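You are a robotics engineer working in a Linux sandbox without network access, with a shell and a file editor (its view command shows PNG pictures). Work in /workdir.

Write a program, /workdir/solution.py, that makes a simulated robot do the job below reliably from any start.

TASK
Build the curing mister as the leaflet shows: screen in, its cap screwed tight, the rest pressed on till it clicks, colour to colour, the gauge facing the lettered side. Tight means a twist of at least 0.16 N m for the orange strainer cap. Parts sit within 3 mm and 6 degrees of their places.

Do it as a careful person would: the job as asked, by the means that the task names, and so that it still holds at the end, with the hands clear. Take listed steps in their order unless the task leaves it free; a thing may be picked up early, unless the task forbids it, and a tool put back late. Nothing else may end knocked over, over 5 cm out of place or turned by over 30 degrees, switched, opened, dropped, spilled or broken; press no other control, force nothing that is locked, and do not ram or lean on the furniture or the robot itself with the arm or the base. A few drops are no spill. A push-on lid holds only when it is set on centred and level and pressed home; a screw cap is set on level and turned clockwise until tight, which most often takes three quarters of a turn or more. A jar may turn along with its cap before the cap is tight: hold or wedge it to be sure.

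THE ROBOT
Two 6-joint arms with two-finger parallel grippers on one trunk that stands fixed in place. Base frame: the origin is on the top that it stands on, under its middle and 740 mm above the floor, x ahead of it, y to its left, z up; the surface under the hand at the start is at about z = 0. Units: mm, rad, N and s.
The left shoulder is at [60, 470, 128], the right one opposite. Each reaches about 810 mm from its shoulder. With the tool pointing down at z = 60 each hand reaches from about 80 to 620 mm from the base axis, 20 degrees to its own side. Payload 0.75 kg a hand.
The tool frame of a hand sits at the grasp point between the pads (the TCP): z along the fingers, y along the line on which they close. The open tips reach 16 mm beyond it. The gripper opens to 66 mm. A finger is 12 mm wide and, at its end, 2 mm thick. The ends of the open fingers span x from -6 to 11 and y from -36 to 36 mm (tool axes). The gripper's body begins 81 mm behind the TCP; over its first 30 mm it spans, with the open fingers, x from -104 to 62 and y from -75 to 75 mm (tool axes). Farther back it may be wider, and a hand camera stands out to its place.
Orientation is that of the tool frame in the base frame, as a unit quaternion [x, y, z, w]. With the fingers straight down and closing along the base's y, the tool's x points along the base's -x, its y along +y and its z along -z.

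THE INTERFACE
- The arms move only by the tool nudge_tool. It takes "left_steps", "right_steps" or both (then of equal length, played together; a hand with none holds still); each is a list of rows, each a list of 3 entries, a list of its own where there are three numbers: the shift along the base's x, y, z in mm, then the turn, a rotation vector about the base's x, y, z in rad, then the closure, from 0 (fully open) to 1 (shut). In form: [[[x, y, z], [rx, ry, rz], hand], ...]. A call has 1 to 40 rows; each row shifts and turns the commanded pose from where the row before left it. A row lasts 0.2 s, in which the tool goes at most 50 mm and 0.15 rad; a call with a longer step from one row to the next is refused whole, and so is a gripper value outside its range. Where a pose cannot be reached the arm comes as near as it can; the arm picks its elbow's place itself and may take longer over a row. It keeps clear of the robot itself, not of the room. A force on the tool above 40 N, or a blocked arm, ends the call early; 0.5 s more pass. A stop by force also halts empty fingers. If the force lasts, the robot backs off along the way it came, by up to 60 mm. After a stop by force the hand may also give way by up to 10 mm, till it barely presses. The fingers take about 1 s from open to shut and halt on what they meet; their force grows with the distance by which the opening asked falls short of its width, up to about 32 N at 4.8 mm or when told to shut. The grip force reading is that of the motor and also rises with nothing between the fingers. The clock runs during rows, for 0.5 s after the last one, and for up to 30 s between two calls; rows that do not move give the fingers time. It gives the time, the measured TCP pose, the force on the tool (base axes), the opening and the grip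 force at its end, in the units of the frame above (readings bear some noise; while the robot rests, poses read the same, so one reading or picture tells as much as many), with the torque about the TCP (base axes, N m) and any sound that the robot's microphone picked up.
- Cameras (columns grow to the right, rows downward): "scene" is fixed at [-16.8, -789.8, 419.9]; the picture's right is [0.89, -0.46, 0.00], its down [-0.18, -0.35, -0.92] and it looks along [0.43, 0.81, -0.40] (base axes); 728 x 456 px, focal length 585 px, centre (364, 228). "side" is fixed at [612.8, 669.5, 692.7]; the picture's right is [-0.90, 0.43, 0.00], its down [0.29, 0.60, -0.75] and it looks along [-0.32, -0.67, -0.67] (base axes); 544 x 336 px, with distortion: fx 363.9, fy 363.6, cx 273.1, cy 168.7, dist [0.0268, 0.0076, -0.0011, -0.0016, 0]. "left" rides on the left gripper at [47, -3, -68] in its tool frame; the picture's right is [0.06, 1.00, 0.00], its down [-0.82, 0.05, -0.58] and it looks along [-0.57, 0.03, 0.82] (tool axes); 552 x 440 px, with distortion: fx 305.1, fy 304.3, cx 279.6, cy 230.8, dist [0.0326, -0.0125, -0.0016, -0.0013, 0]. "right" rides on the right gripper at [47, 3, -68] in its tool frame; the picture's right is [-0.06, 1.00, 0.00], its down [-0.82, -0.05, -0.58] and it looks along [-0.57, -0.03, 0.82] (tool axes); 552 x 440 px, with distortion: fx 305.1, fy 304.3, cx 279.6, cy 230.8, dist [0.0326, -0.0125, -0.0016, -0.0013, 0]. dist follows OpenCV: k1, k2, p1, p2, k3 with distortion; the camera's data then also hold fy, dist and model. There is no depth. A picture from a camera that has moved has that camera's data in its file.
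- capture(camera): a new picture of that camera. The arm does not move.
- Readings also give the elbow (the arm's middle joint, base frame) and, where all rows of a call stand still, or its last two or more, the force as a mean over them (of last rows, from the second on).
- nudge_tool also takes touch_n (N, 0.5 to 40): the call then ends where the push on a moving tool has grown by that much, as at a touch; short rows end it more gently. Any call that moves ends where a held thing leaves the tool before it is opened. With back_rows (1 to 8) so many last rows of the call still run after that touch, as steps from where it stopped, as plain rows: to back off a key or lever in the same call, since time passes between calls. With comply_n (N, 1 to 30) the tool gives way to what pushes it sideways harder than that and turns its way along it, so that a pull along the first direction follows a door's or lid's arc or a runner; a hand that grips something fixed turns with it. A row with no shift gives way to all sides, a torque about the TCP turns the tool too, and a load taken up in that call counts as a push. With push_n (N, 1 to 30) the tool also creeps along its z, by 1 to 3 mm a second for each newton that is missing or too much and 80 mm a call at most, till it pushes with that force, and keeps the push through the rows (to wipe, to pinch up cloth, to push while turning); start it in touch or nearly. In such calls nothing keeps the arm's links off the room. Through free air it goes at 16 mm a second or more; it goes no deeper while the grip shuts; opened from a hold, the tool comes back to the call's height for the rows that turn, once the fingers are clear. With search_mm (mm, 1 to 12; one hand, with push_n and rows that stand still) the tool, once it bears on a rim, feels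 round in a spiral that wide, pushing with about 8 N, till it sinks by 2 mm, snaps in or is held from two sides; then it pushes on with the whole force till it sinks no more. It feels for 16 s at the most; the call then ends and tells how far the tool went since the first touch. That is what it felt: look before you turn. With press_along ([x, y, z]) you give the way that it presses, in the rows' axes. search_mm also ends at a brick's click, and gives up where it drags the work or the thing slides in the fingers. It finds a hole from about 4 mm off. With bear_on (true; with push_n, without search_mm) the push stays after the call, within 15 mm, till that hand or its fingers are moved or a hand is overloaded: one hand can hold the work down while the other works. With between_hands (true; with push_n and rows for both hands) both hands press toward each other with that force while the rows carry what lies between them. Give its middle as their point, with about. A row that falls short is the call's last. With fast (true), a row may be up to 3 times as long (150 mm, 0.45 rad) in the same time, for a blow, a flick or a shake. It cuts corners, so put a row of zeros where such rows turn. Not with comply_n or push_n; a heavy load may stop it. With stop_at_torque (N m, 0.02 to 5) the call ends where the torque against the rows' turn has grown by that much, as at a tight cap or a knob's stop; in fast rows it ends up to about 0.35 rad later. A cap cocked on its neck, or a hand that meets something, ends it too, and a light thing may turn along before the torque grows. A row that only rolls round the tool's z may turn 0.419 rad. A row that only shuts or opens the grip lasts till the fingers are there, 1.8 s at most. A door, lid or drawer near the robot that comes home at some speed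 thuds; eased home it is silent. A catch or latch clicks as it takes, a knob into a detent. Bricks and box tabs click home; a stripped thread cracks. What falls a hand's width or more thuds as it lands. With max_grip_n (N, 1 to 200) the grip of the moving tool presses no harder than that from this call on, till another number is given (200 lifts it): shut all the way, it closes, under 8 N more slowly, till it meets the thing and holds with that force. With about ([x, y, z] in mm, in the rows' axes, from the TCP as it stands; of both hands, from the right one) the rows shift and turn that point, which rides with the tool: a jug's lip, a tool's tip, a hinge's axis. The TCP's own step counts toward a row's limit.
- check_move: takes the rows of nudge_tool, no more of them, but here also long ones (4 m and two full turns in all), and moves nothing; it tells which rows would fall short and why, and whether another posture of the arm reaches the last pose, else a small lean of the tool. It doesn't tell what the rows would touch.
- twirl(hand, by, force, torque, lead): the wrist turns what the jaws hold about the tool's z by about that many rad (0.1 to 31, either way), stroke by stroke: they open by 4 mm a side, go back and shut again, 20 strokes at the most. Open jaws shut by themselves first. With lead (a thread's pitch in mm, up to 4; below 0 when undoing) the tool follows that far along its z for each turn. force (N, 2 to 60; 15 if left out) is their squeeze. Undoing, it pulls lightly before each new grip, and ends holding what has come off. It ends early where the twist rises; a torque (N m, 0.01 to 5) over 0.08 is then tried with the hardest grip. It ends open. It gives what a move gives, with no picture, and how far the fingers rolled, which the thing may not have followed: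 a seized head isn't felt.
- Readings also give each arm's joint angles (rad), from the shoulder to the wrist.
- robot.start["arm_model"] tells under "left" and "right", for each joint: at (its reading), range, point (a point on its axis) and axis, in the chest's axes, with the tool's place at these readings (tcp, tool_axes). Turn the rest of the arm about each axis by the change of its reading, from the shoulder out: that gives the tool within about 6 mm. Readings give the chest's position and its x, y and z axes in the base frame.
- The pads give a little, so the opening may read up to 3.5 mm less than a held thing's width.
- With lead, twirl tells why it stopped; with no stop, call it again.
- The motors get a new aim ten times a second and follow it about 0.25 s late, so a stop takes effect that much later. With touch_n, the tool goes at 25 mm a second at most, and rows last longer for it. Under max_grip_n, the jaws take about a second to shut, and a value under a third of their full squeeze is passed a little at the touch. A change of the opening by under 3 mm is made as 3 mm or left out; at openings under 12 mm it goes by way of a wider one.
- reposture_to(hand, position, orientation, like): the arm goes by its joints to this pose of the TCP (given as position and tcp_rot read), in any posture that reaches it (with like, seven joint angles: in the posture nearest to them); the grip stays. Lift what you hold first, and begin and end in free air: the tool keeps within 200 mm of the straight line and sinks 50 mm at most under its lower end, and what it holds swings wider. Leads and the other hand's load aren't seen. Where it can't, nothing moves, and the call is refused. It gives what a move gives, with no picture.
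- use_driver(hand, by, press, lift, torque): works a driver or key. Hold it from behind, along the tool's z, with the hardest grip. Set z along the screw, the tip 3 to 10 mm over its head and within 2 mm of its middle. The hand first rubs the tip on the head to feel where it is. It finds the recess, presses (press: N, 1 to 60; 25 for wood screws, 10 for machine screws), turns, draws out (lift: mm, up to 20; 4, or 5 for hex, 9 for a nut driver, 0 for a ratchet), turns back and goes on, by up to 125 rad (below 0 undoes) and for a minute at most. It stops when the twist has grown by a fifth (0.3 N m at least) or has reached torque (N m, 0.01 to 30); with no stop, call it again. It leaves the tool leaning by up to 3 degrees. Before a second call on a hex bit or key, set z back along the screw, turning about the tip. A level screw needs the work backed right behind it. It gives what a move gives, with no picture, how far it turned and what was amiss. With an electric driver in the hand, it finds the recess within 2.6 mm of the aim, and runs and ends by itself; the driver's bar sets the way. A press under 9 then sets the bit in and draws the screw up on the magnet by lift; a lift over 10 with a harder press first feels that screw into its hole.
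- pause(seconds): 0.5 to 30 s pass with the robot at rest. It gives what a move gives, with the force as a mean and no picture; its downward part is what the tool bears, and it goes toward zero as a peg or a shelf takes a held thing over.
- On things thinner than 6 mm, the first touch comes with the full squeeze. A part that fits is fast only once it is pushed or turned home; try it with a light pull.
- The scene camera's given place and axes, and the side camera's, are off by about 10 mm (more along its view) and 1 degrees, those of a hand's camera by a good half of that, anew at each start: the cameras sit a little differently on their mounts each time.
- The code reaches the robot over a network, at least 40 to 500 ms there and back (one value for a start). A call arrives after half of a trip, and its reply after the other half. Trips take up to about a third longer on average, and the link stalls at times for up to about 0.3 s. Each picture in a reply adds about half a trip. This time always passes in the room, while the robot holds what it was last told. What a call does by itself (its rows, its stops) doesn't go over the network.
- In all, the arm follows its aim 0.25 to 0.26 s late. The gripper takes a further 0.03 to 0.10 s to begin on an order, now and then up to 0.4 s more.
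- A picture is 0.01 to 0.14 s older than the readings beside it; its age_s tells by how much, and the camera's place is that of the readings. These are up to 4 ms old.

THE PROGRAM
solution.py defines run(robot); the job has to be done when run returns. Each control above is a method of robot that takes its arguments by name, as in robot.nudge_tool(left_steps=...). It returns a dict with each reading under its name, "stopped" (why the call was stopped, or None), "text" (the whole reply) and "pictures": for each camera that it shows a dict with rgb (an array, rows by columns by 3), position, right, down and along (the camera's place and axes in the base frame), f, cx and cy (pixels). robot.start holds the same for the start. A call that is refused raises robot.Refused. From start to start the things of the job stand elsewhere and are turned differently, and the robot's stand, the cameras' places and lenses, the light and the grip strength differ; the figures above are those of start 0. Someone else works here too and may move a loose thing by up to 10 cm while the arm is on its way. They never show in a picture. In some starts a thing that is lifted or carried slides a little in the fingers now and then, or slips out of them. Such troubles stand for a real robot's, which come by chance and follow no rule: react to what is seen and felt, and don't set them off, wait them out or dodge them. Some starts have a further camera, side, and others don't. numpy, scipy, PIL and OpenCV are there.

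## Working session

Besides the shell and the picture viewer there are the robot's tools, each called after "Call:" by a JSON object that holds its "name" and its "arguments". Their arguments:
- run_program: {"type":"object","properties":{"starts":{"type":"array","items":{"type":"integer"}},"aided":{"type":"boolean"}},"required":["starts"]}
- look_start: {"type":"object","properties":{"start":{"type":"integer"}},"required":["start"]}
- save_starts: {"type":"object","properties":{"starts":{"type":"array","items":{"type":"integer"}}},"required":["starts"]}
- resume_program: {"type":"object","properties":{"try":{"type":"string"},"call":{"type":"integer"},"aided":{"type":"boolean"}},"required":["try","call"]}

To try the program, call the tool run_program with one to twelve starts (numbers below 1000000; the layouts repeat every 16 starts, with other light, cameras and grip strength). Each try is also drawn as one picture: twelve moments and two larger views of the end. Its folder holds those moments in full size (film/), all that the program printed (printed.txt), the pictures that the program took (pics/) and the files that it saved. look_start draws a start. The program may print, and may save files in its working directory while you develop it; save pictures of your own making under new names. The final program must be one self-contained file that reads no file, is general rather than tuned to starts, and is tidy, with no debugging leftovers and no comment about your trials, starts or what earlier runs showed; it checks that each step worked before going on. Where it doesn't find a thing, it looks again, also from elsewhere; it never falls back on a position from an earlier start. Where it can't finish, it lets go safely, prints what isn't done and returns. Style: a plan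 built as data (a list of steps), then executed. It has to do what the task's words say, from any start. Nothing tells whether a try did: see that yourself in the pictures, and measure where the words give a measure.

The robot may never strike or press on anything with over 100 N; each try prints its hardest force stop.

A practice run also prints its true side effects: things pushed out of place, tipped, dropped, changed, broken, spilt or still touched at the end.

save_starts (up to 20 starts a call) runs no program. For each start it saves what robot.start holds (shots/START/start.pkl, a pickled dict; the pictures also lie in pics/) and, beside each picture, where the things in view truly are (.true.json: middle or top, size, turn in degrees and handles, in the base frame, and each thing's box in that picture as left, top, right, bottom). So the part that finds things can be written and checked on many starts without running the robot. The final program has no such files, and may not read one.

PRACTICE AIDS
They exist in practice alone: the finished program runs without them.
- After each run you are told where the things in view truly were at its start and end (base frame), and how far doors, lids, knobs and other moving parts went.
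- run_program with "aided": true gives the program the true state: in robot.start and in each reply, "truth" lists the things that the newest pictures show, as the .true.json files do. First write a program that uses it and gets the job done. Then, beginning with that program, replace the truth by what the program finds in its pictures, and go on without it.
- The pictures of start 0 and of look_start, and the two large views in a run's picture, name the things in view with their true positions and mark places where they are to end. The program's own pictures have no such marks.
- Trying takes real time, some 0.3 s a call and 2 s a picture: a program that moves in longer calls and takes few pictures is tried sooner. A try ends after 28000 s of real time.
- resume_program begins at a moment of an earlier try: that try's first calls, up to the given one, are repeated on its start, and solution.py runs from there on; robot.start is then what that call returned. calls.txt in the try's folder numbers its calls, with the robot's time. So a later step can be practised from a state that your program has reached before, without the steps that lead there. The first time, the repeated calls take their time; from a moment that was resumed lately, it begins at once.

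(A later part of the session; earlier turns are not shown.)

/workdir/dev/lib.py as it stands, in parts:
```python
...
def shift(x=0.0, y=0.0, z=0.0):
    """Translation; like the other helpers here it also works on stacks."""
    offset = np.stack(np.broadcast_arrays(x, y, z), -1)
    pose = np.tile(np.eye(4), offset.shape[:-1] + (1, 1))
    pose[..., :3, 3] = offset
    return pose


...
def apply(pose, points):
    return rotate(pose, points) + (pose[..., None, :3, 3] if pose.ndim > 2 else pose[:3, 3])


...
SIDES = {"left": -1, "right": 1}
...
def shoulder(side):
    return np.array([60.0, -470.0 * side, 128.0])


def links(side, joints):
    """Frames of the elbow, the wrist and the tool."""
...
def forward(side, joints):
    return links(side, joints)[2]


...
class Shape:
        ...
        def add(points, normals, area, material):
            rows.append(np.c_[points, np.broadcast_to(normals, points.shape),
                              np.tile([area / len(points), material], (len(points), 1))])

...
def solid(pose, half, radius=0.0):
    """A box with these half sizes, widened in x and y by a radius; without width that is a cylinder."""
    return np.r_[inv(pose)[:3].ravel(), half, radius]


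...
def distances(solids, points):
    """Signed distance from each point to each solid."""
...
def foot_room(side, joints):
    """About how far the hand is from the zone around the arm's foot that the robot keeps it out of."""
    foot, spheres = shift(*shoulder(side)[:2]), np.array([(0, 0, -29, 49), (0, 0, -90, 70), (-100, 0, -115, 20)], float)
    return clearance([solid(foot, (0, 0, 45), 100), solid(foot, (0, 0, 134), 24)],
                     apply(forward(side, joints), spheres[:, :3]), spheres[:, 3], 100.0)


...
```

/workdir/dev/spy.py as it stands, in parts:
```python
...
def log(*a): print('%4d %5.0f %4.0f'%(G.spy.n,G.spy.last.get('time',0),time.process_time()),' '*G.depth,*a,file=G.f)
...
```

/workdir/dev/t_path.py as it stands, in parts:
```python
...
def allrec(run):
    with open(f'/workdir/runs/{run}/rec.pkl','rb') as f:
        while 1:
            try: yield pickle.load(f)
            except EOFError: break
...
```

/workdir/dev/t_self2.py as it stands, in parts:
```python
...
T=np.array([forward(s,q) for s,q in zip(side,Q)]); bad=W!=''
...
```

```bash
cd /workdir && sed -n 176,290p runs/032_start103/log.txt | cut -c1-175
```

```text
 418   740   61    find_in_hand> #66 sup 0.86 n 206 change [ 0.2 -0.   0.5 -0.   1.9  0. ] y -0.1 w 19.7 err [10.9  2.7 -0.9] tilt 3/1
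 418   740   61    take_in> #66 True sup 0.93 n 261 moved [0.1 0.1 0.5 0.1]
 420   742   61    find_in_hand> #67 sup 0.85 n 203 change [-0.  -0.   0.1  0.   0.5 -0. ] y -0.2 w 19.7 err [11.4  3.2 -0.7] tilt 1/2
 420   742   62    take_in> #67 True sup 0.93 n 254 moved [ 0.1  0.1  0.3 -0. ]
 421   744   62    settle> True [-0.   0.   0.1]
 422   749   62    wiggle_to> over [-0.7 -2.7  5.3] entry 10.5 F [0.2, -0.4, 10.1] T [-0.43, 0.29, 0.0] w 19.5
 422   749   62   press_home lean 45 q2 1.15
 423   750   62    push over [-0.4 -2.5  5. ] tilt [ 0.1 -0.5  0.2] F [3.1, 4.2, 9.8] T [0.11, -0.15, -0.06] w 19.5
 424   752   62    push over [-0.5 -2.9  5. ] tilt [ 0.1 -0.2  0.1] F [-4.3, -5.5, 11.1] T [0.59, -0.56, -0.05] w 19.5
 425   753   62    push over [-0.7 -3.3  4.9] tilt [0.  0.  0.1] F [9.4, 15.7, 18.7] T [0.57, -0.37, -0.06] w 19.5
 426   754   62    push over [-0.6 -5.3  3.6] tilt [-0.5  0.   0.1] F [12.5, 20.4, 22.1] T [0.68, -0.67, 0.01] w 19.5
 429   757   62    find_in_hand> #68 sup 0.85 n 181 change [ -3.4   0.2   2.9  -0.4 -15.    0.2] y 0.0 w 19.5 err [10.3  2.5 -2.9] tilt 14/16
 429   757   62    take_in> #68 True sup 0.90 n 227 moved [-0.  -0.1  0.2 -0. ]
 429   757   62    SETBACK in press_home it has tilted in the fingers
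 429   757   62  recover 
 432   762   62   push over [ 1.1 -0.1 33.4] tilt [0.  0.3 0.1] F [0.1, -0.5, -10.1] T [0.4, -0.21, -0.01] w 19.5
 432   762   62   put_aside 
 432   762   62    set_down [391.38 -59.28  12.  ]
 434   766   62     push over [  18.4 -166.     3.5] tilt [-11.8   8.1  -4.8] F [12.1, 15.1, -5.2] T [0.22, -0.25, -0.01] w 19.5
 435   768   62     push over [  15.3 -167.1  -20.6] tilt [-12.    7.6  -4.9] F [2.2, 1.7, 7.0] T [-0.35, 0.35, 0.07] w 19.5
 436   769   62      push over [  16.  -167.   -24.8] tilt [-12.3   7.5  -4.8] F [-1.8, -3.5, 4.6] T [-0.32, 0.38, 0.01] w 19.5
 436   769   62     settle> True [-0.9 -0.  -1.2]
 437   771   62     push over [  16.9 -166.6  -29.6] tilt [-12.1   7.5  -5. ] F [-0.5, 0.4, 9.9] T [-0.43, 0.33, 0.11] w 19.5
 438   772   62     push over [  17.3 -165.8  -29.8] tilt [-11.8   7.4  -5.1] F [0.8, 2.3, 9.3] T [-0.49, 0.32, 0.01] w 19.5
 438   772   62     let_go F [0.8, 2.3, 9.3] T [-0.49, 0.32, 0.01] w 19.5
 442   778   62      push over [ -44.1 -176.1    1.9] tilt [-11.7   7.2  -5.2] F [11.3, 13.9, -6.2] T [0.35, -0.37, 0.01] w 34.6
 443   778   62     judge #69 0.82 moved [ 0.7  1.1 -0.2  0.2 -0.2  0. ] err [ 9.6  1.4 -0.7] tilt 0/0
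 443   778   62  press_on red riser
 443   778   62   inspect red riser
 445   783   62    push over [ -95.  -421.7   14.9] tilt [-45.7  12.5  -9.4] F [11.5, 9.4, -5.9] T [0.32, -0.33, 0.12] w 34.6
 449   791   63    push over [ -61.3 -376.6    9.9] tilt [  -6.    40.8 -129.6] F [-12.3, -8.9, -2.3] T [0.26, -0.33, 0.12] w 65.5
 450   791   63    locate> #71 red riser 0.84 err [ 9.5  1.  -0.3] tilt 91/92
 450   791   63   route> right lean -44 r 10 cost 4.5 spot None
 450   791   63   pick red riser
 453   798   63    push over [ -73.5 -411.4  -11.7] tilt [  0.4  -2.6 -90.1] F [8.3, 11.6, -5.6] T [-0.33, -0.03, -0.28] w 34.6
 454   798   63    judge #72 0.81 moved [-1.4  1.1 -0.5  0.1  0.1 -0. ] err [ 8.2  2.1 -0.7] tilt 91/92
 455   800   63    push over [ -63.2 -418.9  -26.5] tilt [  0.5  -2.6 -89.3] F [0.4, 4.1, 7.1] T [-0.33, -0.06, -0.3] w 34.6
 455   800   63    settle> True [-0.4 -0.  -0.5]
 456   802   63    push over [ -50.8 -424.7  -36.9] tilt [  0.2  -3.  -89.3] F [-8.8, -7.7, 4.8] T [-0.32, -0.04, -0.27] w 34.6
 456   802   63    settle> True [0.6 0.9 1.2]
 458   805   63    !! stopped stopped in row 7 (right hand): the held thing left the tool; the commanded pose is now the measured one heard None
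 458   805   63    push over [ 150.9 -431.6   12. ] tilt [  1.   -3.2 -89.7] F [-0.9, -2.8, -0.3] T [0.16, 0.05, 0.2] w 0.0
 459   805   63    SETBACK in pick it slipped out of the fingers
 459   805   63  recover 
 461   808   63  press_on yellow riser
 461   808   63   inspect yellow riser
 463   813   64    push over [ -75.7 -178.2   68.1] tilt [ 43.5  68.3 -89.4] F [-8.5, -11.3, 1.2] T [-0.46, 0.24, 0.01] w 0.0
 467   821   64    push over [  37.8 -208.7   64.8] tilt [   3.7 -126.5  119.6] F [-20.8, -7.7, -0.6] T [-0.18, -0.29, -0.39] w 65.9
 468   821   64    locate> #75 yellow riser 0.85 err [ 8.4  1.6 -1.5] tilt 0/0
 468   821   64   route> left lean 34 r 10 cost 2.2 spot None
 468   821   64   pick yellow riser
 470   829   64    push over [-151.8 -537.8  220.4] tilt [-22.5  41.1 -54.9] F [11.5, 2.5, 6.6] T [0.1, -0.48, -0.03] w 65.9
 473   837   65    push over [ -46.9 -134.8   -4.4] tilt [   0.3   13.4 -118.6] F [-8.1, 14.5, 1.2] T [0.34, 0.38, 0.04] w 35.1
 474   837   65    judge #76 0.62 moved [ 0.7  0.2  0.8 -0.   0.1  0. ] err [ 9.2  1.8 -0.7] tilt 0/0
 475   838   65    push over [ -35.5 -143.3  -18.8] tilt [  -0.1   13.  -118.2] F [-10.3, 13.9, 2.2] T [0.33, 0.29, -0.03] w 35.1
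 475   838   65    settle> True [0.5 0.1 0.3]
 476   840   65    push over [ -30.7 -152.9  -33.5] tilt [   0.4   13.  -118.4] F [-10.0, 14.3, 1.7] T [0.2, 0.06, -0.01] w 35.1
 476   840   65    settle> True [ 0.4 -0.7  0.5]
 478   844   65    push over [  16.2 -165.5    2.9] tilt [  -0.3   13.2 -118.2] F [0.5, 1.1, -9.1] T [-0.38, -0.22, 0.0] w 19.9
 479   844   65    find_in_hand> #77 sup 0.93 n 193 change [-0.2  0.   0.9  0.4  1.  -0.3] y 0.0 w 19.9 err [ 9.6  0.9 -0.5] tilt 1/0
 479   844   65   lower_onto 
 481   848   65    push over [-0.4  0.5 42.3] tilt [  -0.9   11.3 -105.3] F [10.7, -12.7, -2.5] T [0.25, 0.37, -0.06] w 19.9
 482   848   65    find_in_hand> #78 sup 0.91 n 190 change [-0.   0.  -0.4 -0.2 -1.4  0.2] y 0.1 w 19.9 err [ 9.2  1.9 -1. ] tilt 1/1
 482   848   65    take_in> #78 True sup 0.94 n 387 moved [-0.3 -0.   0.1 -0. ]
 483   850   65    push over [ 0.8  0.  16.1] tilt [  -1.1   12.7 -105.1] F [0.8, -3.0, 5.4] T [0.36, 0.28, -0.02] w 19.9
 484   850   65    find_in_hand> #79 sup 0.87 n 186 change [-0.1 -0.   0.   0.   0.  -0. ] y 0.0 w 19.9 err [ 8.8  1.8 -1.1] tilt 0/0
 484   850   65    take_in> #79 True sup 0.94 n 259 moved [-0.  -0.1  0.  -0. ]
 485   852   65     push over [ 0.3  0.7 15.1] tilt [  -1.1   12.7 -105.1] F [2.2, -2.0, 5.2] T [0.37, 0.32, -0.06] w 19.9
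 486   853   65     push over [ 0.   0.7 14.5] tilt [  -1.1   12.7 -105.1] F [-0.8, 1.7, 4.7] T [0.21, 0.26, 0.02] w 19.9
 487   854   65     push over [-0.1  0.7 14.1] tilt [  -1.2   12.9 -105.1] F [-1.2, 1.0, 4.8] T [0.33, 0.35, -0.01] w 19.9
 488   855   65     push over [-1.  -1.  12.2] tilt [  -1.8   12.4 -105.2] F [2.4, -3.7, 5.2] T [0.36, 0.3, -0.08] w 19.9
 489   856   65     push over [ 0.3 -0.9 14.7] tilt [  -1.7   12.5 -105.2] F [-9.4, 7.6, -1.1] T [-0.26, -0.33, 0.02] w 19.9
 490   858   65     push over [ 1.4  0.  16.1] tilt [  -1.3   12.6 -105.2] F [-9.6, 10.1, -0.3] T [-0.35, -0.29, 0.03] w 19.9
 490   858   65    settle> False [ 1.3 -0.4  1.6]
 491   863   66     push over [-1.3  0.7  4.3] tilt [  -1.6   13.2 -105.3] F [4.5, -4.4, 4.5] T [-0.1, -0.15, 0.0] w 19.9
 491   863   66    wiggle_to> over [-1.3  0.7  4.3] entry 10.5 F [4.5, -4.4, 4.5] T [-0.1, -0.15, 0.0] w 19.9
 491   863   66   press_home lean 34 q2 1.82
 492   864   66    push over [-1.3  0.7  1.1] tilt [-0.  0. -0.] F [4.7, -3.5, 11.6] T [0.31, 0.24, -0.06] w 19.9
 493   865   66    push over [-1.4  1.   1.1] tilt [ 0.1  0.  -0.3] F [0.1, -0.4, 9.1] T [-0.46, -0.59, 0.07] w 19.9
 494   867   66    push over [-1.8  1.3  1.2] tilt [ 0.3  0.1 -0.1] F [2.3, -2.3, 13.5] T [-0.53, -0.67, -0.04] w 19.9
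 495   868   66    push over [-3.1  2.1  0.7] tilt [ 0.6  0.6 -0.3] F [2.0, -1.4, 17.8] T [-0.59, -0.78, 0.02] w 19.9
 496   869   66    !! stopped None heard snap
 498   870   66    find_in_hand> #80 sup 0.83 n 149 change [-0.7  0.  -0.1 -0.1 -1.6  0.1] y 0.1 w 19.9 err [ 8.6  1.6 -0.8] tilt 0/0
 498   870   66    take_in> #80 False sup 0.44 n 219 moved [-2.2  0.5 -1.1  0. ]
 498   870   66    SETBACK in press_home the block is not where it was
 498   870   66   let_go F [1.1, -0.1, 0.3] T [0.44, 0.39, -0.06] w 19.9
 502   877   66    push over [-14.1  17.6  32.1] tilt [ 1.   1.2 -1.2] F [11.3, -10.4, -4.0] T [-0.29, -0.28, 0.04] w 34.9
 502   877   66  recover 
 504   879   66   find_block 
 506   883   67    push over [-80.9  98.7 173.9] tilt [10.2 40.2 -0.2] F [-1.1, 0.0, -8.3] T [-0.14, -0.37, 0.14] w 34.9
 508   885   68    take_in> #81 True sup 0.94 n 1136 moved [-0.3 -0.1 -0.  -0. ]
 510   892   68    push over [-162.2  -41.8   62. ] tilt [ 77.3 -11.5 -15.4] F [-2.1, 21.1, -0.5] T [-0.44, 0.14, -0.26] w 65.9
 511   892   68    take_in> #82 True sup 0.90 n 1027 moved [0.2 0.4 0.9 0.2]
 511   892   68  press_on red riser
 511   892   68   search_near red riser
 513   899   68    push over [-151.3  332.2  218.7] tilt [14.7 32.  46.5] F [9.3, -2.3, 8.3] T [0.15, 0.29, -0.02] w 65.9
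 515   902   68    push over [-107.8 -407.9  105.2] tilt [25.  33.8 31. ] F [1.2, -0.2, 7.0] T [-0.28, 0.41, 0.14] w 65.9
 518   909   68    push over [  -1.  -429.    99.9] tilt [ 48.1  33.5 -59.8] F [-16.2, -1.3, -4.1] T [-0.05, -0.49, -0.14] w 65.9
 519   909   68    locate> #84 red riser 0.85 err [ 9.4  0.1 -1.6] tilt 92/92
 519   909   68   inspect red riser
 521   913   69    push over [ -43.1 -400.    22.2] tilt [ 25.3  32.1 -30.5] F [1.9, 0.6, 6.7] T [-0.11, 0.44, -0.01] w 65.9
 524   917   69    push over [  -8.  -460.6    9.5] tilt [ 48.7  48.  -91.2] F [1.1, 0.9, 3.8] T [-0.24, -0.4, -0.17] w 65.9
 525   917   69    locate> #86 red riser 0.89 err [ 8.5  0.5 -1.3] tilt 91/92
 525   917   70   route> right lean -54 r 10 cost 6.0 spot None
 525   917   70   pick red riser
 528   928   71    push over [ -65.8 -423.8   -8.6] tilt [-2.3 -2.9 15.7] F [9.0, 11.5, -4.9] T [-0.33, 0.07, -0.36] w 34.9
 529   928   71    judge #87 0.84 moved [0.2 1.7 0.7 0.  0.  0.1] err [ 8.7  2.1 -0.5] tilt 91/92
 530   930   71    push over [ -55.  -429.9  -22.2] tilt [-2.5 -3.  16.2] F [0.5, 2.5, 7.2] T [-0.35, 0.12, -0.3] w 34.9
 530   930   71    settle> True [-0.5 -0.8 -0.5]
 531   932   71    push over [ -46.1 -435.6  -35.9] tilt [-2.6 -2.7 16.1] F [-4.2, -0.8, 5.6] T [-0.33, 0.04, -0.31] w 34.9
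 532   933   71     push over [ -46.1 -435.6  -36.2] tilt [-2.5 -2.7 16.3] F [-6.1, -3.1, 6.0] T [-0.27, 0.03, -0.24] w 34.9
 532   933   71    settle> True [-0.9 -0.8 -0.3]
 534   936   71    push over [ 154.9 -434.5   14.6] tilt [-2.4 -3.  15.9] F [1.0, -1.9, -11.3] T [0.37, -0.11, 0.3] w 19.9
 535   936   71    find_in_hand> #88 sup 0.96 n 213 change [-0.2 -0.3  0.6  0.7  0.2  1. ] y -0.3 w 19.9 err [ 8.3  1.4 -0.6] tilt 91/92
 535   936   71   lower_onto 
```

```bash
cd /workdir && sed -n 132,165p runs/032_start108/log.txt | cut -c1-175; echo; sed -n 136,165p runs/032_start110/log.txt | cut -c1-175;  sed -n 512,524p runs/032_start110/log.txt | cut -c1-175
```

```text
 353   607   60    settle> True [0.1 0.4 1.2]
 356   610   60    find_in_hand> #56 sup 0.82 n 191 change [-1.5 -0.   0.6  0.  -0.  -0. ] y -0.1 w 19.7 err [ 0.2  0.9 -3.1] tilt 1/0
 356   610   60   lower_onto 
 359   617   61    find_in_hand> #57 sup 0.86 n 187 change [ 0.1  0.   0.  -0.  -0.   0. ] y -0.1 w 19.7 err [-0.5 -0.  -2.5] tilt 0/1
 359   617   61    take_in> #57 True sup 0.94 n 393 moved [-1.1 -0.9 -0.4  0.1]
 361   619   61    find_in_hand> #58 sup 0.88 n 189 change [-0.1 -0.  -0.   0.  -0.1 -0. ] y -0.1 w 19.7 err [-0.4  2.1 -1.2] tilt 0/1
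 361   619   61    take_in> #58 True sup 0.91 n 257 moved [-0.2  0.3  0.3  0. ]
 362   620   61    settle> True [0.6 0.1 0.9]
 363   626   61    wiggle_to> over [ 0.1 -0.6 11.1] entry 10.5 F [6.1, 4.8, 14.5] T [-0.33, 0.18, -0.02] w 19.7
 364   631   61    wiggle_to> over [ 2.5 -3.4  1.9] entry 10.5 F [2.5, 3.3, 5.3] T [-0.27, 0.13, 0.02] w 19.7
 364   631   61   press_home lean 32 q2 1.55
 365   632   61    push over [ 2.4 -3.4  1.4] tilt [0.  0.1 0.2] F [2.0, 2.8, 6.6] T [0.14, -0.14, 0.01] w 19.7
 366   634   61    push over [ 2.7 -4.   0.7] tilt [-0.2  0.   0.1] F [11.6, 9.7, 11.9] T [0.12, -0.09, -0.04] w 19.7
 367   635   61    push over [ 3.8 -5.1  0.1] tilt [-0.3  0.5 -0. ] F [0.5, 0.5, 13.0] T [0.46, -0.53, 0.0] w 19.7
 370   637   61    find_in_hand> #59 sup 0.86 n 176 change [-0.9  0.   0.3 -0.2 -4.8  0.1] y -0.1 w 19.7 err [ 0.1  1.6 -1.3] tilt 3/3
 370   637   61    take_in> #59 False sup 0.30 n 142 moved [-3.9 -1.  -0.2  1.8]
 370   637   62    SETBACK in press_home the block is not where it was
 370   637   62  recover 
 373   642   62   push over [ 2.5 -5.3 31.5] tilt [-0.5  0.7 -0.2] F [0.8, 1.5, -9.3] T [0.22, -0.27, 0.01] w 19.7
 373   642   62   find_block 
 375   647   62    push over [ 406.1 -148.7  224.7] tilt [-13.5  30.4 -45.6] F [11.5, 3.0, 4.7] T [0.05, -0.36, 0.08] w 19.7
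 377   650   62    push over [-92.2 189.4 181.8] tilt [  8.5  35.9 -93.9] F [-12.1, 17.2, -9.5] T [0.14, 0.25, 0.05] w 65.9
 378   650   63    take_in> #60 True sup 0.88 n 824 moved [-0.3 -0.5 -0.2 -0. ]
 380   657   63    push over [ 45.8 159.2  92.2] tilt [-46.6   7.1 130. ] F [-19.1, 12.9, -5.6] T [-0.07, -0.19, 0.04] w 65.9
 381   657   63    take_in> #61 True sup 0.94 n 735 moved [-0.3  0.2  0.3 -0. ]
 381   657   63   put_aside 
 381   657   63    set_down [271.05  94.19  12.  ]
 384   669   63     push over [-175.3  495.   221.7] tilt [-13.7  30.9 -45.4] F [11.7, -3.0, 7.9] T [-0.21, -0.42, -0.05] w 65.9
 386   674   63     push over [-124.4 -193.1    7.1] tilt [-2.9  2.1 23.3] F [-6.3, -17.0, 0.9] T [-0.34, 0.09, -0.01] w 19.7
 387   676   63     push over [-127.  -192.4  -20.9] tilt [-2.9  1.7 23.5] F [0.8, 2.3, 4.6] T [-0.37, 0.19, -0.01] w 19.7
 388   677   63      push over [-125.6 -190.4  -23.8] tilt [-3.3  1.4 23. ] F [2.5, 2.3, 6.2] T [-0.33, 0.18, 0.02] w 19.7
 388   677   63     settle> True [0.3 0.2 0.2]
 389   679   63     push over [-126.5 -190.1  -27.8] tilt [-2.8  1.5 23.3] F [1.6, 3.5, 6.6] T [-0.35, 0.24, 0.01] w 19.7
 389   679   63     let_go F [1.6, 3.5, 6.6] T [-0.35, 0.24, 0.01] w 19.7

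 348   622   57    find_in_hand> #57 sup 0.75 n 212 change [ 0.2  0.1 -0.2 -0.1 -0.   0.1] y -0.2 w 19.6 err [1.6 4.4 0.2] tilt 1/0
 348   622   57    take_in> #57 True sup 0.93 n 162 moved [ 0.2 -0.3  2.1 -0.2]
 350   624   57    find_in_hand> #58 sup 0.81 n 206 change [-0.2  0.1 -0.6 -0.  -2.5  0. ] y -0.1 w 19.6 err [0.5 1.6 1. ] tilt 2/0
 350   624   58    take_in> #58 True sup 0.93 n 168 moved [ 0.2 -0.2  2.1  0. ]
 356   631   58    settle> False [ 0.7 -0.1 -1.7]
 357   636   58    wiggle_to> over [-2.5  1.4  0.8] entry 10.5 F [8.1, 25.5, 12.0] T [-0.46, 0.23, -0.03] w 19.6
 357   636   58   press_home lean 41 q2 0.62
 358   637   58    push over [-2.9  1.7  0.7] tilt [ 0.   0.2 -0.1] F [9.0, 30.1, 13.7] T [-0.28, 0.07, -0.05] w 19.6
 359   638   58    push over [-3.8  2.   0.9] tilt [-0.3  0.3 -0.1] F [3.6, 6.8, 10.6] T [0.74, 0.02, 0.06] w 19.6
 362   640   58    find_in_hand> #59 sup 0.94 n 177 change [-0.5  0.1  0.8 -0.5 -1.8  0.4] y -0.0 w 19.6 err [ 1.2  4.  -0.3] tilt 1/1
 362   640   58    take_in> #59 True sup 0.84 n 129 moved [-0.1 -0.2  0.1  0. ]
 362   640   58    press_on_ledge green riser 5.0
 366   645   58     push over [-1.8 -2.8 18.5] tilt [-0.8  0.7  0. ] F [3.7, 13.9, -5.5] T [0.34, -0.16, 0.01] w 34.5
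 367   646   58      !! stopped stopped in row 3 (right hand): the force on the tool passed its limit at 40 N (the readings are from after the stop); the commanded pose is now
 367   646   58      push over [-2.3 -4.3 16.4] tilt [-1.2  0.9  0. ] F [-1.8, -8.7, -0.8] T [-0.16, 0.06, -0.06] w 34.5
 367   646   58     settle> False [-0.1 -0.8  0. ]
 369   649   58     push over [-1.5 -4.3 16.3] tilt [-0.9  1.  -0.1] F [3.7, 13.1, 16.8] T [-0.6, 0.17, -0.09] w 12.3
 370   650   58     !! stopped stopped in row 3 (right hand): the force on the tool passed its limit at 40 N (the readings are from after the stop); the commanded pose is now 
 370   650   58     push over [-1.6 -4.5 15.3] tilt [-0.8  0.7  0.1] F [-0.2, -1.5, -0.2] T [-0.03, 0.02, -0.05] w 12.3
 370   650   58   let_go F [-0.2, -1.5, -0.2] T [-0.03, 0.02, -0.05] w 12.3
 374   656   58    !! stopped stopped in row 4 (right hand): the force on the tool passed its limit at 40 N (the readings are from after the stop); the commanded pose is now t
 375   656   58     take_in> #60 True sup 0.91 n 154 moved [-0.1 -0.2  0.7 -0. ]
 375   656   58    fit_on_seat> #60 [ 0.   0.4  0.3  1.  -0.3  0. ]
 375   656   58   sits_right> True err [ 0.7  3.7 -0. ] tilt 0/0 TRUE off [-1.  1.  0.] tilt 0 yaw 74 blk [349.0, 83.0] 98.0
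 375   656   58  press_on> DONE green riser
 375   656   58  press_on yellow riser
 375   656   58   inspect yellow riser
 382   671   59    locate> #62 yellow riser 0.79 err [-1.6  2.  -0.1] tilt 0/0
 382   671   59   route> right lean 34 r 10 cost 2.3 spot None
 382   671   59   pick yellow riser
 870  1526  121   inspect drain cap
 877  1539  122     right_way_round> #152 0.14
 877  1539  122    locate> #152 drain cap 0.95 err [-1.5  0.9 -0.5] tilt 0/0
 877  1539  122   route> left lean 24 r 9 cost 2.4 spot None
 877  1539  122   pick drain cap
 881  1550  123    judge #153 0.02 moved [-2.   4.1  0.3 -0.  -0.   0. ] err [-32.5  46.   -0.2] tilt 0/0
 881  1550  123    SETBACK in pick it is not where it was
 881  1550  123  recover 
 883  1552  123  press_on drain cap
 883  1552  123   inspect drain cap
 890  1560  123     right_way_round> #155 0.06
 890  1560  123    locate> #155 drain cap 0.93 err [-0.1  0.6 -1.3] tilt 0/0
 890  1560  123   route> left lean 24 r 9 cost 2.6 spot None
```

```bash
cd /workdir && grep -h "!! short" runs/02[6-9]*/log.txt runs/032*/log.txt | cut -c1-400 | head -5; grep -c "!! short" runs/02[6-9]*/log.txt runs/032*/log.txt | grep -v ":0"; sed -n 42,85p runs/032_start113/log.txt | cut -c1-170; cat dev/t_self.py | head -40
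```

```text
 678  1231   81    !! short ["right hand out of reach, approached as far as the arm can: row 28 (row 28: the arm would meet the robot's body; short by 3.0 mm and 0.07 rad)"]
 761  1385   88    !! short ["right hand out of reach, approached as far as the arm can: row 3 (row 3: the arm would meet the robot's body; short by 4.0 mm and 0.0 rad)"]
 762  1386   88     !! short ["right hand out of reach, approached as far as the arm can: row 1 (row 1: the arm would meet the robot's body; short by 5.0 mm and 0.017 rad)"]
 127   239   47    !! short ["left hand out of reach, approached as far as the arm can: row 3 (row 3: the arm would meet the robot's body; short by 4.0 mm and 0.0 rad)"]
 128   240   47     !! short ["left hand out of reach, approached as far as the arm can: row 1 (row 1: the arm would meet the robot's body; short by 3.0 mm and 0.017 rad)"]
runs/029_start92/log.txt:3
runs/029_start97/log.txt:4
runs/032_start105/log.txt:1
runs/032_start108/log.txt:4
runs/032_start113/log.txt:4
 131   205   46   sits_right> True err [7.1 0.1 0.1] tilt 0/0 TRUE off [ 1. -0.  0.] tilt 0 yaw -8 blk [356.0, 97.0] -70.0
 131   205   46  drop_in> DONE screen
 131   205   46  screw_on strainer cap
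 131   205   46   inspect strainer cap
 139   216   47     right_way_round> #34 0.00
 139   216   47    locate> #34 strainer cap 0.91 err [ 5.6 -0.6 -1.4] tilt 89/90
 139   216   49   route> left lean -126 r 21 cost 6.3 spot (array([148., 263.,  21.]), array([-0.9, -0.3,  0. ]))
 139   216   49   pick strainer cap
 143   222   49    judge #35 0.88 moved [-0.2 -0.2 -0.3  0.  -0.5 -0.3] err [ 5.4 -0.7 -2. ] tilt 90/90
 144   224   49    settle> True [ 0.1  0.3 -0.2]
 145   225   49    !! short ["left hand out of reach, approached as far as the arm can: row 3 (row 3: the arm would meet the robot's body; short by 4.0 mm and 0.0 rad)"]
 146   226   49     !! short ["left hand out of reach, approached as far as the arm can: row 1 (row 1: the arm would meet the robot's body; short by 4.0 mm and 0.017 rad)
 146   226   49    settle> False [5.7 0.6 7.6]
 146   226   49    let_go F [4.2, -1.6, 7.0] T [0.17, 0.3, -0.09] w 55.1
 150   231   49    SETBACK in pick the hand does not get there
 150   231   49  recover 
 152   233   49  screw_on strainer cap
 152   233   49   inspect strainer cap
 160   244   50     right_way_round> #37 0.05
 160   244   50    locate> #37 strainer cap 0.87 err [ 5.5 -1.1 -1.4] tilt 89/90
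 160   244   51   route> left lean -126 r 21 cost 12.5 spot (array([154., 212.,  21.]), array([-1. , -0.2,  0. ]))
 160   244   51   pick strainer cap
 164   251   52    judge #38 0.84 moved [ 0.2  0.2 -0.3  0.  -0.4 -0.5] err [ 5.7 -0.7 -1.8] tilt 90/90
 165   253   52    settle> True [-0.3  0.  -1. ]
 166   254   52    !! short ["left hand out of reach, approached as far as the arm can: row 3 (row 3: the arm would meet the robot's body; short by 4.0 mm and 0.0 rad)"]
 167   255   52     !! short ["left hand out of reach, approached as far as the arm can: row 1 (row 1: the arm would meet the robot's body; short by 4.0 mm and 0.017 rad)
 167   255   52    settle> False [5.6 0.4 7.6]
 167   255   52    let_go F [3.1, -0.1, 6.8] T [0.18, 0.27, -0.12] w 55.1
 171   260   52    SETBACK in pick the hand does not get there
 171   260   52  recover 
 173   262   52  screw_on strainer cap
 173   262   52   inspect strainer cap
 181   272   52     right_way_round> #40 0.04
 181   272   52    locate> #40 strainer cap 0.85 err [ 5.4 -0.4 -2.8] tilt 90/90
 181   272   58   route> left lean 126 r 21 cost 7.1 spot (array([243., 270.,  33.]), array([-0.7, -0.7,  0. ]))
 181   272   58   pick strainer cap
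 185   288   58    judge #41 0.80 moved [ 0.3 -0.1  1.8  0.1 -1.8 -0.3] err [ 5.7 -0.4 -1.6] tilt 92/90
 186   290   58    settle> True [-0.   0.   0.8]
 187   292   58    settle> True [-0.5  0.1  0.9]
 190   295   58    find_in_hand> #42 sup 0.87 n 193 change [ 0.4 -0.   2.3  0.3 -3.2  0.4] y -0.1 w 40.0 err [ 4.  -0.8 -2.1] tilt 89/89
 190   295   58    right_way_round> #42 0.13
 190   295   58   set_down [243.35 269.65  32.7 ]
 193   299   59    find_in_hand> #43 sup 0.86 n 193 change [0.  0.1 0.1 0.1 0.  0.1] y 0.0 w 40.0 err [ 6.3 -0.2 -1.7] tilt 90/91
 193   299   59    right_way_round> #43 0.13
import sys,re,collections; sys.path.insert(0,'/workdir/dev')
from t_path import *
np.set_printoptions(linewidth=220,suppress=True,precision=2)
D=[]; why=collections.Counter()
for r in ('021_start0','021_start2'):
    for side,qs,text in pickle.load(open(f'/workdir/runs/{r}/check.pkl','rb')):
        m=re.search(r'\(row (\d+): ([^;]*);',text); k=int(m.group(1))-1 if m else 20
        if not m and 'every' not in text: print(text); continue
        why[m.group(2) if m else 'ok']+=1
        D+=[(side,q,'') for q in qs[8:k]]
        if m: D.append((side,qs[k],m.group(2)))
side=np.array([d[0] for d in D]); Q=np.array([d[1] for d in D]); W=np.array([d[2] for d in D])
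if __name__=='__main__':
    print(why)
    cal=Calibration(); room=Room(cal); arms={s:FakeArm(h,cal) for h,s in SIDES.items()}
    S=[solid(shift(z=50), (0, 0, 55), 55), solid(shift(-20, 20, 400), (0, 0, 400), 65)]
    for s in (-1,1): S+=[solid(shift(*shoulder(s)[:2]), (0, 0, 22), 108), solid(shift(*shoulder(s)[:2]), (0, 0, 330), 66)]
    room.things=lambda but=None:S; pl=Planner(room,list(arms.values()))
    C=np.zeros(len(Q))
    for s in (-1,1): C[side==s]=pl.clearance(arms[s],Q[side==s],66,enough=80.)
    for w in set(W):
        print(w or 'OK',(W==w).sum(),np.histogram(C[W==w],[-200,-20,0,5,10,20,30,40,60,81])[0])
    for i in np.nonzero((W!='')&(C>2))[0][:70]:
        e,w,t=links(side[i],Q[i]); m=[1,side[i],1]
        print(W[i][:30],side[i],Q[i],'C %.0f'%C[i],'tcp',(t[:3,3]*m).round(),'wr',(w[:3,3]*m).round(),'handle',(apply(t,np.array([-97,0,-122.]))*m).round())
```

```bash
cd /workdir/dev && cat > t_foot.py <<'E'
from t_path import *
np.set_printoptions(linewidth=220,suppress=True,precision=2)
sph=np.array([(0, 0, -29, 49), (0, 0, -90, 70), (-100, 0, -115, 20)], float)
def parts(side,q):
    foot=shift(*shoulder(side)[:2]); P=apply(forward(side,q),sph[:,:3])
    return (distances(np.array([solid(foot, (0, 0, 45), 100), solid(foot, (0, 0, 134), 24)]),P)-sph[:,3:]).T.round(0).ravel()
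for run in sys.argv[1:]:
    calls=[int(l.split()[0]) for l in open(f'/workdir/runs/{run}/log.txt') if '!! short' in l]
    for r in allrec(run):
        if 'move' in r and not r['ok'] and any(0<=r['call']-c<=0 for c in calls):
            s=SIDES[r['move']]; m=np.array([1,s,1]); T=forward(s,r['q']); e,w,_=links(s,r['q'])
            print(run,r['call'],r['by'],'q',r['q'],'tcp-foot',((T[:3,3]-shoulder(s)*[1,1,0])*m).round(),'z',(T[:3,2]*m),'x',T[:3,0]*m,'wrist',((w[:3,3]-shoulder(s)*[1,1,0])*m).round(),'room',parts(s,r['q']),'goal',foot_room(s,r['goal'][None]).round())
E
python3 t_foot.py 029_start92 029_start97 032_start105 032_start108 032_start113; cat t_self2.py 2>/dev/null | head -60; ls t_self*
```

```text
029_start92 678 travel q [ 2.02  0.09  2.52 -0.56  1.35  2.71] tcp-foot [ 42. 154.  41.] z [ 0.73 -0.31 -0.61] x [-0.59  0.16 -0.79] wrist [-104.  216.  163.] room [ 16.  28. 143.  91.  89. 140.] goal [19.]
029_start92 761 straight q [ 0.46  0.02  2.53  0.5   1.19 -2.76] tcp-foot [ 84. 142.  25.] z [-0.62  0.19 -0.76] x [ 0.74 -0.18 -0.65] wrist [208. 104. 177.] room [ 21.  30. 125.  97.  93. 123.] goal [18.]
029_start92 762 settle q [ 0.46  0.02  2.53  0.5   1.19 -2.76] tcp-foot [ 84. 142.  25.] z [-0.62  0.19 -0.76] x [ 0.74 -0.18 -0.65] wrist [208. 104. 177.] room [ 21.  30. 125.  97.  93. 123.] goal [18.]
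029_start97 127 straight q [ 0.55 -0.02  2.48  0.36  1.27  0.36] tcp-foot [ 85. 130.  38.] z [-0.61  0.02 -0.79] x [-0.79  0.02  0.61] wrist [207. 126. 196.] room [ 18.  40. 148.  92.  96. 222.] goal [13.]
029_start97 128 settle q [ 0.55 -0.02  2.48  0.36  1.27  0.36] tcp-foot [ 85. 130.  38.] z [-0.61  0.02 -0.79] x [-0.79  0.02  0.61] wrist [207. 126. 195.] room [ 18.  40. 148.  92.  96. 222.] goal [12.]
029_start97 147 straight q [ 0.55 -0.03  2.49  0.36  1.27  0.37] tcp-foot [ 84. 130.  38.] z [-0.6   0.02 -0.8 ] x [-0.8   0.02  0.6 ] wrist [205. 126. 198.] room [ 18.  40. 147.  92.  95. 221.] goal [13.]
029_start97 148 settle q [ 0.55 -0.03  2.49  0.36  1.27  0.37] tcp-foot [ 84. 130.  38.] z [-0.6   0.02 -0.8 ] x [-0.8   0.02  0.6 ] wrist [205. 126. 197.] room [ 17.  40. 147.  91.  95. 221.] goal [12.]
032_start105 121 travel q [ 2.25  0.08  2.58 -0.83  1.29  2.5 ] tcp-foot [ 27. 191.  48.] z [ 0.83  0.1  -0.54] x [-0.5  -0.28 -0.82] wrist [-140.  172.  156.] room [ 42.  33. 163. 116.  95. 174.] goal [27.]
032_start108 732 straight q [ 1.98  0.16  2.5  -0.61  1.33  2.75] tcp-foot [ 52. 158.  34.] z [ 0.75 -0.33 -0.58] x [-0.55  0.18 -0.82] wrist [-97. 224. 149.] room [ 21.  27. 138.  97.  94. 143.] goal [20.]
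032_start108 733 settle q [ 1.98  0.16  2.5  -0.61  1.33  2.75] tcp-foot [ 52. 158.  34.] z [ 0.75 -0.33 -0.58] x [-0.55  0.18 -0.82] wrist [-97. 224. 149.] room [ 21.  27. 138.  97.  94. 143.] goal [20.]
032_start108 734 straight q [ 1.98  0.16  2.51 -0.61  1.33  2.75] tcp-foot [ 52. 158.  34.] z [ 0.75 -0.33 -0.58] x [-0.55  0.18 -0.82] wrist [-97. 224. 149.] room [ 21.  27. 138.  97.  94. 143.] goal [13.]
032_start108 735 settle q [ 1.98  0.16  2.51 -0.6   1.33  2.75] tcp-foot [ 52. 158.  34.] z [ 0.74 -0.33 -0.58] x [-0.55  0.18 -0.81] wrist [-96. 224. 149.] room [ 21.  27. 138.  97.  94. 143.] goal [13.]
032_start113 145 straight q [ 0.55 -0.01  2.48  0.36  1.27  0.35] tcp-foot [ 84. 129.  36.] z [-0.62  0.01 -0.78] x [-0.78  0.01  0.62] wrist [208. 127. 193.] room [ 17.  39. 147.  92.  96. 222.] goal [13.]
032_start113 146 settle q [ 0.55 -0.01  2.48  0.36  1.27  0.35] tcp-foot [ 84. 129.  36.] z [-0.62  0.01 -0.78] x [-0.78  0.01  0.62] wrist [208. 127. 193.] room [ 17.  39. 147.  91.  96. 222.] goal [13.]
032_start113 166 straight q [ 0.55 -0.01  2.48  0.36  1.28  0.36] tcp-foot [ 84. 130.  36.] z [-0.62  0.02 -0.78] x [-0.78  0.02  0.62] wrist [208. 127. 193.] room [ 17.  39. 147.  92.  96. 222.] goal [13.]
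032_start113 167 settle q [ 0.55 -0.01  2.48  0.36  1.27  0.36] tcp-foot [ 84. 130.  36.] z [-0.62  0.02 -0.78] x [-0.78  0.02  0.62] wrist [208. 127. 193.] room [ 17.  39. 147.  92.  96. 222.] goal [13.]
from t_self import *
T=np.array([forward(s,q) for s,q in zip(side,Q)]); bad=W!=''
sh=np.array([shoulder(s)*[1,1,0] for s in side])
left=bad.copy(); cands=[]
for p in [(x,0,z) for x in range(-120,81,20) for z in range(-200,61,20)]:
    P=apply(T,np.array([p],float))[:,0]
    for z0 in range(-150,101,25):
      for x0 in (-20,0,20):
        d=norm(P-sh-[x0,0,z0]); thr=np.sort(d[~bad])[60]; cands.append((('own',p,x0,z0,round(thr)),d<thr))
    for c in ((0,0,0),(0,0,60),(0,0,128),(-20,20,200)):
        d=norm(P-c); thr=np.sort(d[~bad])[10]; cands.append((('mid',c,p,round(thr)),d<thr))
for _ in range(7):
    k,m=max(cands,key=lambda c:(c[1]&left).sum()); print(k,(m&left).sum(),(m&bad).sum()); left&=~m
print(left.sum())
for p,z0 in (((0,0,-60),0),((0,0,-60),-50),((0,0,-80),0),((-20,0,-60),-25)):
    d=norm(apply(T,np.array([p],float))[:,0]-sh-[0,0,z0]); b=np.arange(150,300,10); print(p,z0); print(b); print(np.histogram(d[bad],b)[0],(d[bad]>290).sum()); print(np.histogram(d[~bad],b)[0])
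t_self.py
t_self2.py
t_self3.py
```

```bash
cd /workdir/dev && cat t_self3.py | head -40; cat > t_foot2.py <<'E'
from t_path import *
np.set_printoptions(linewidth=220,suppress=True,precision=2)
rows=[]
for run in sorted(r.split('/')[-1] for a in sys.argv[1:] for r in glob.glob('/workdir/runs/'+a+'*')):
    try: calls=[int(l.split()[0]) for l in open(f'/workdir/runs/{run}/log.txt') if '!! short' in l and 'body' in l]
    except OSError: continue
    for r in allrec(run):
        if 'move' in r:
            s=SIDES[r['move']]; bad=r['call'] in calls
            rows.append((s,r['aim'] if not bad else r['q'],bad,run,r['call']))
pickle.dump(rows,open('/tmp/foot.pkl','wb'))
sph=np.array([(0, 0, -29, 49), (0, 0, -90, 70), (-100, 0, -115, 20)], float)
def parts(side,q):
    foot=shift(*shoulder(side)[:2]); P=apply(forward(side,q),sph[:,:3])
    return (distances(np.array([solid(foot, (0, 0, 45), 100), solid(foot, (0, 0, 134), 24)]),P)-sph[:,3:]).T.round(0).ravel()
seen=set()
for s,q,bad,run,call in rows:
    p=parts(s,q)
    if p.min()<36 or bad:
        T=forward(s,q); m=np.array([1,s,1]); k=(run,tuple((T[:3,3]/25).round()),bad)
        if k in seen: continue
        seen.add(k); print('BAD' if bad else 'ok ',run,call,((T[:3,3]-shoulder(s)*[1,1,0])*m).round(),T[:3,2]*m,T[:3,0]*m,p[:3])
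E
python3 t_foot2.py 023 024 025 026 027 028 029 032
```

```text
from t_self import *
from scipy.optimize import minimize
T=np.array([forward(s,q) for s,q in zip(side,Q)]); bad=W!=''
sh=np.array([shoulder(s)*[1,1,0] for s in side])
d=norm(apply(T,np.array([[0,0,-60.]]))[:,0]-sh); k=(d<255)&(norm(T[:,:2,3])>200)
T,bad,sh,Q,side=T[k],bad[k],sh[k],Q[k],side[k]; print(k.sum(),bad.sum())
Tb=inv(shift(*sh.T))@T
def feats(p):
    z1,z2,r2,z3,r3,zc,R,H,Rt,hx,hr=p
    out=[]
    for pt,r in (((0,0,z1),0),((0,0,z2),r2),((0,0,z3),r3),((hx,0,-115),hr)):
        P=apply(Tb,np.array([pt],float))[:,0]; rad=norm(P[:,:2])
        out.append(np.hypot(np.maximum(rad-R,0),np.maximum(P[:,2]-H,0))-r)
        out.append(np.hypot(rad,np.maximum(P[:,2]-zc,0))-Rt-r)
    return np.min(out,0)
def loss(x):
    f=(feats(x[:-1])-x[-1])/4; return np.logaddexp(0,np.where(bad,f,-f)).sum()
x=np.array([0,-60,30,-110,35,130,100,30,45,-80,10,30.])
for _ in range(3):
    r=minimize(loss,x,method='Powell',options=dict(maxfev=3000)); x=r.x; print(r.fun,x)
f=feats(x[:-1])-x[-1]; b=np.arange(-30,50,5); print(b); print(np.histogram(f[bad],b)[0]); print(np.histogram(f[~bad],b)[0])
# how predictable at all: nearest neighbours in joint space
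from scipy.spatial import cKDTree
for nm,F in (('q1-4',Q[:,1:5]*[3,3,1,1.5]),('q0-4',Q[:,:5]*[.4,3,3,1,1.5]),('q1-5',Q[:,1:]*[3,3,1,1.5,.3])):
    t=cKDTree(F); i=t.query(F,6)[1][:,1:]; p=bad[i].mean(1); print(nm,np.mean((p-bad)**2),bad.var())
ok  023_start59 861 [111. 128.  11.] [-0.58 -0.12 -0.8 ] [-0.79 -0.17  0.59] [ 35.  51. 182.]
ok  023_start60 691 [ 47. 163.  41.] [ 0.73 -0.38 -0.57] [-0.54  0.2  -0.82] [ 27.  38. 148.]
ok  023_start60 693 [ 59. 155.  28.] [ 0.72 -0.38 -0.58] [-0.54  0.21 -0.82] [ 21.  25. 133.]
BAD 023_start60 694 [ 62. 156.  25.] [ 0.72 -0.38 -0.58] [-0.54  0.21 -0.81] [ 23.  26. 132.]
ok  023_start60 780 [ 85. 149.  32.] [-0.29 -0.26 -0.92] [-0.65 -0.65  0.39] [ 34.  56. 192.]
ok  023_start64 714 [136.  86.  27.] [-0.2  -0.54 -0.82] [-0.22 -0.79  0.57] [ 25.  48. 171.]
ok  023_start65 120 [100. 128.  61.] [-0.6   0.03 -0.8 ] [-0.8   0.02  0.6 ] [ 34.  62. 163.]
BAD 023_start65 123 [ 86. 128.  38.] [-0.61  0.02 -0.79] [-0.79  0.02  0.61] [ 17.  40. 148.]
ok  023_start65 163 [ 91. 127.  34.] [-0.6   0.02 -0.8 ] [ 0.8  -0.02 -0.6 ] [ 19.  40. 129.]
ok  023_start69 124 [ 67. 179.  36.] [ 0.8  -0.13 -0.58] [-0.57  0.09 -0.81] [ 39.  31. 145.]
ok  023_start69 125 [ 82. 177.  27.] [ 0.81 -0.13 -0.58] [-0.57  0.09 -0.82] [ 41.  25. 138.]
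ok  027_start75 890 [112. 129.  13.] [-0.56 -0.11 -0.82] [-0.81 -0.17  0.57] [ 35.  51. 182.]
ok  027_start76 657 [ 77. 155.  32.] [-0.01 -0.39 -0.92] [ 0.02 -0.92  0.39] [ 35.  56. 188.]
ok  028_start81 123 [ 93. 130.  43.] [-0.73  0.04 -0.68] [-0.68  0.    0.73] [ 25.  49. 155.]
ok  028_start81 124 [ 78. 130.  28.] [-0.75  0.03 -0.66] [-0.66  0.01  0.75] [ 14.  32. 142.]
ok  028_start81 126 [ 83. 133.  65.] [-0.73  0.04 -0.68] [-0.69 -0.    0.73] [ 29.  56. 149.]
ok  028_start85 146 [ 66. 179.  38.] [ 0.8  -0.14 -0.58] [-0.57  0.1  -0.82] [ 40.  32. 146.]
ok  028_start85 147 [ 82. 177.  29.] [ 0.8  -0.14 -0.58] [-0.57  0.1  -0.82] [ 41.  27. 139.]
ok  028_start91 855 [ 40. 159.  29.] [-0.13 -0.56 -0.82] [-0.27 -0.78  0.57] [ 32.  59. 193.]
ok  028_start91 954 [113. 128.  13.] [-0.55 -0.11 -0.83] [-0.81 -0.17  0.56] [ 35.  51. 182.]
ok  028_start91 955 [113. 127.  11.] [-0.55 -0.12 -0.83] [-0.81 -0.17  0.56] [ 35.  50. 182.]
ok  029_start101 123 [ 68. 180.  36.] [ 0.8  -0.15 -0.58] [-0.57  0.1  -0.81] [ 40.  32. 145.]
ok  029_start101 124 [ 82. 178.  28.] [ 0.8  -0.15 -0.58] [-0.57  0.1  -0.81] [ 42.  27. 139.]
BAD 029_start92 678 [ 42. 154.  41.] [ 0.73 -0.31 -0.61] [-0.59  0.16 -0.79] [ 16.  28. 143.]
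ok  029_start92 679 [ 39. 157.  76.] [ 0.72 -0.3  -0.63] [-0.6   0.19 -0.78] [ 34.  52. 175.]
ok  029_start92 758 [102. 136.  50.] [-0.61  0.2  -0.77] [ 0.75 -0.17 -0.64] [ 32.  51. 148.]
ok  029_start92 760 [ 87. 141.  30.] [-0.62  0.19 -0.76] [ 0.74 -0.18 -0.65] [ 23.  34. 130.]
BAD 029_start92 761 [ 84. 142.  25.] [-0.62  0.19 -0.76] [ 0.74 -0.18 -0.65] [ 21.  30. 125.]
ok  029_start96 707 [137.  88.  27.] [-0.19 -0.53 -0.82] [-0.23 -0.79  0.57] [ 27.  50. 173.]
ok  029_start97 124 [100. 129.  62.] [-0.6   0.03 -0.8 ] [-0.8   0.02  0.6 ] [ 35.  63. 164.]
BAD 029_start97 127 [ 85. 130.  38.] [-0.61  0.02 -0.79] [-0.79  0.02  0.61] [ 18.  40. 148.]
ok  029_start97 167 [ 91. 129.  33.] [-0.61  0.02 -0.8 ] [ 0.8  -0.01 -0.61] [ 20.  40. 129.]
BAD 032_start105 121 [ 27. 191.  48.] [ 0.83  0.1  -0.54] [-0.5  -0.28 -0.82] [ 42.  33. 163.]
ok  032_start108 730 [ 46. 161.  39.] [ 0.75 -0.33 -0.57] [-0.55  0.17 -0.82] [ 24.  33. 144.]
BAD 032_start108 732 [ 52. 158.  34.] [ 0.75 -0.33 -0.58] [-0.55  0.18 -0.82] [ 21.  27. 138.]
ok  032_start108 829 [ 86. 150.  32.] [-0.31 -0.24 -0.92] [-0.71 -0.59  0.39] [ 35.  56. 191.]
ok  032_start112 718 [137.  88.  28.] [-0.21 -0.53 -0.82] [-0.25 -0.78  0.57] [ 28.  51. 175.]
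ok  032_start113 144 [ 87. 129.  42.] [-0.62  0.01 -0.78] [-0.78  0.01  0.62] [ 20.  44. 151.]
BAD 032_start113 145 [ 84. 129.  36.] [-0.62  0.01 -0.78] [-0.78  0.01  0.62] [ 17.  39. 147.]
ok  032_start113 187 [ 91. 130.  34.] [-0.6   0.02 -0.8 ] [ 0.8  -0.01 -0.6 ] [ 21.  42. 130.]
```

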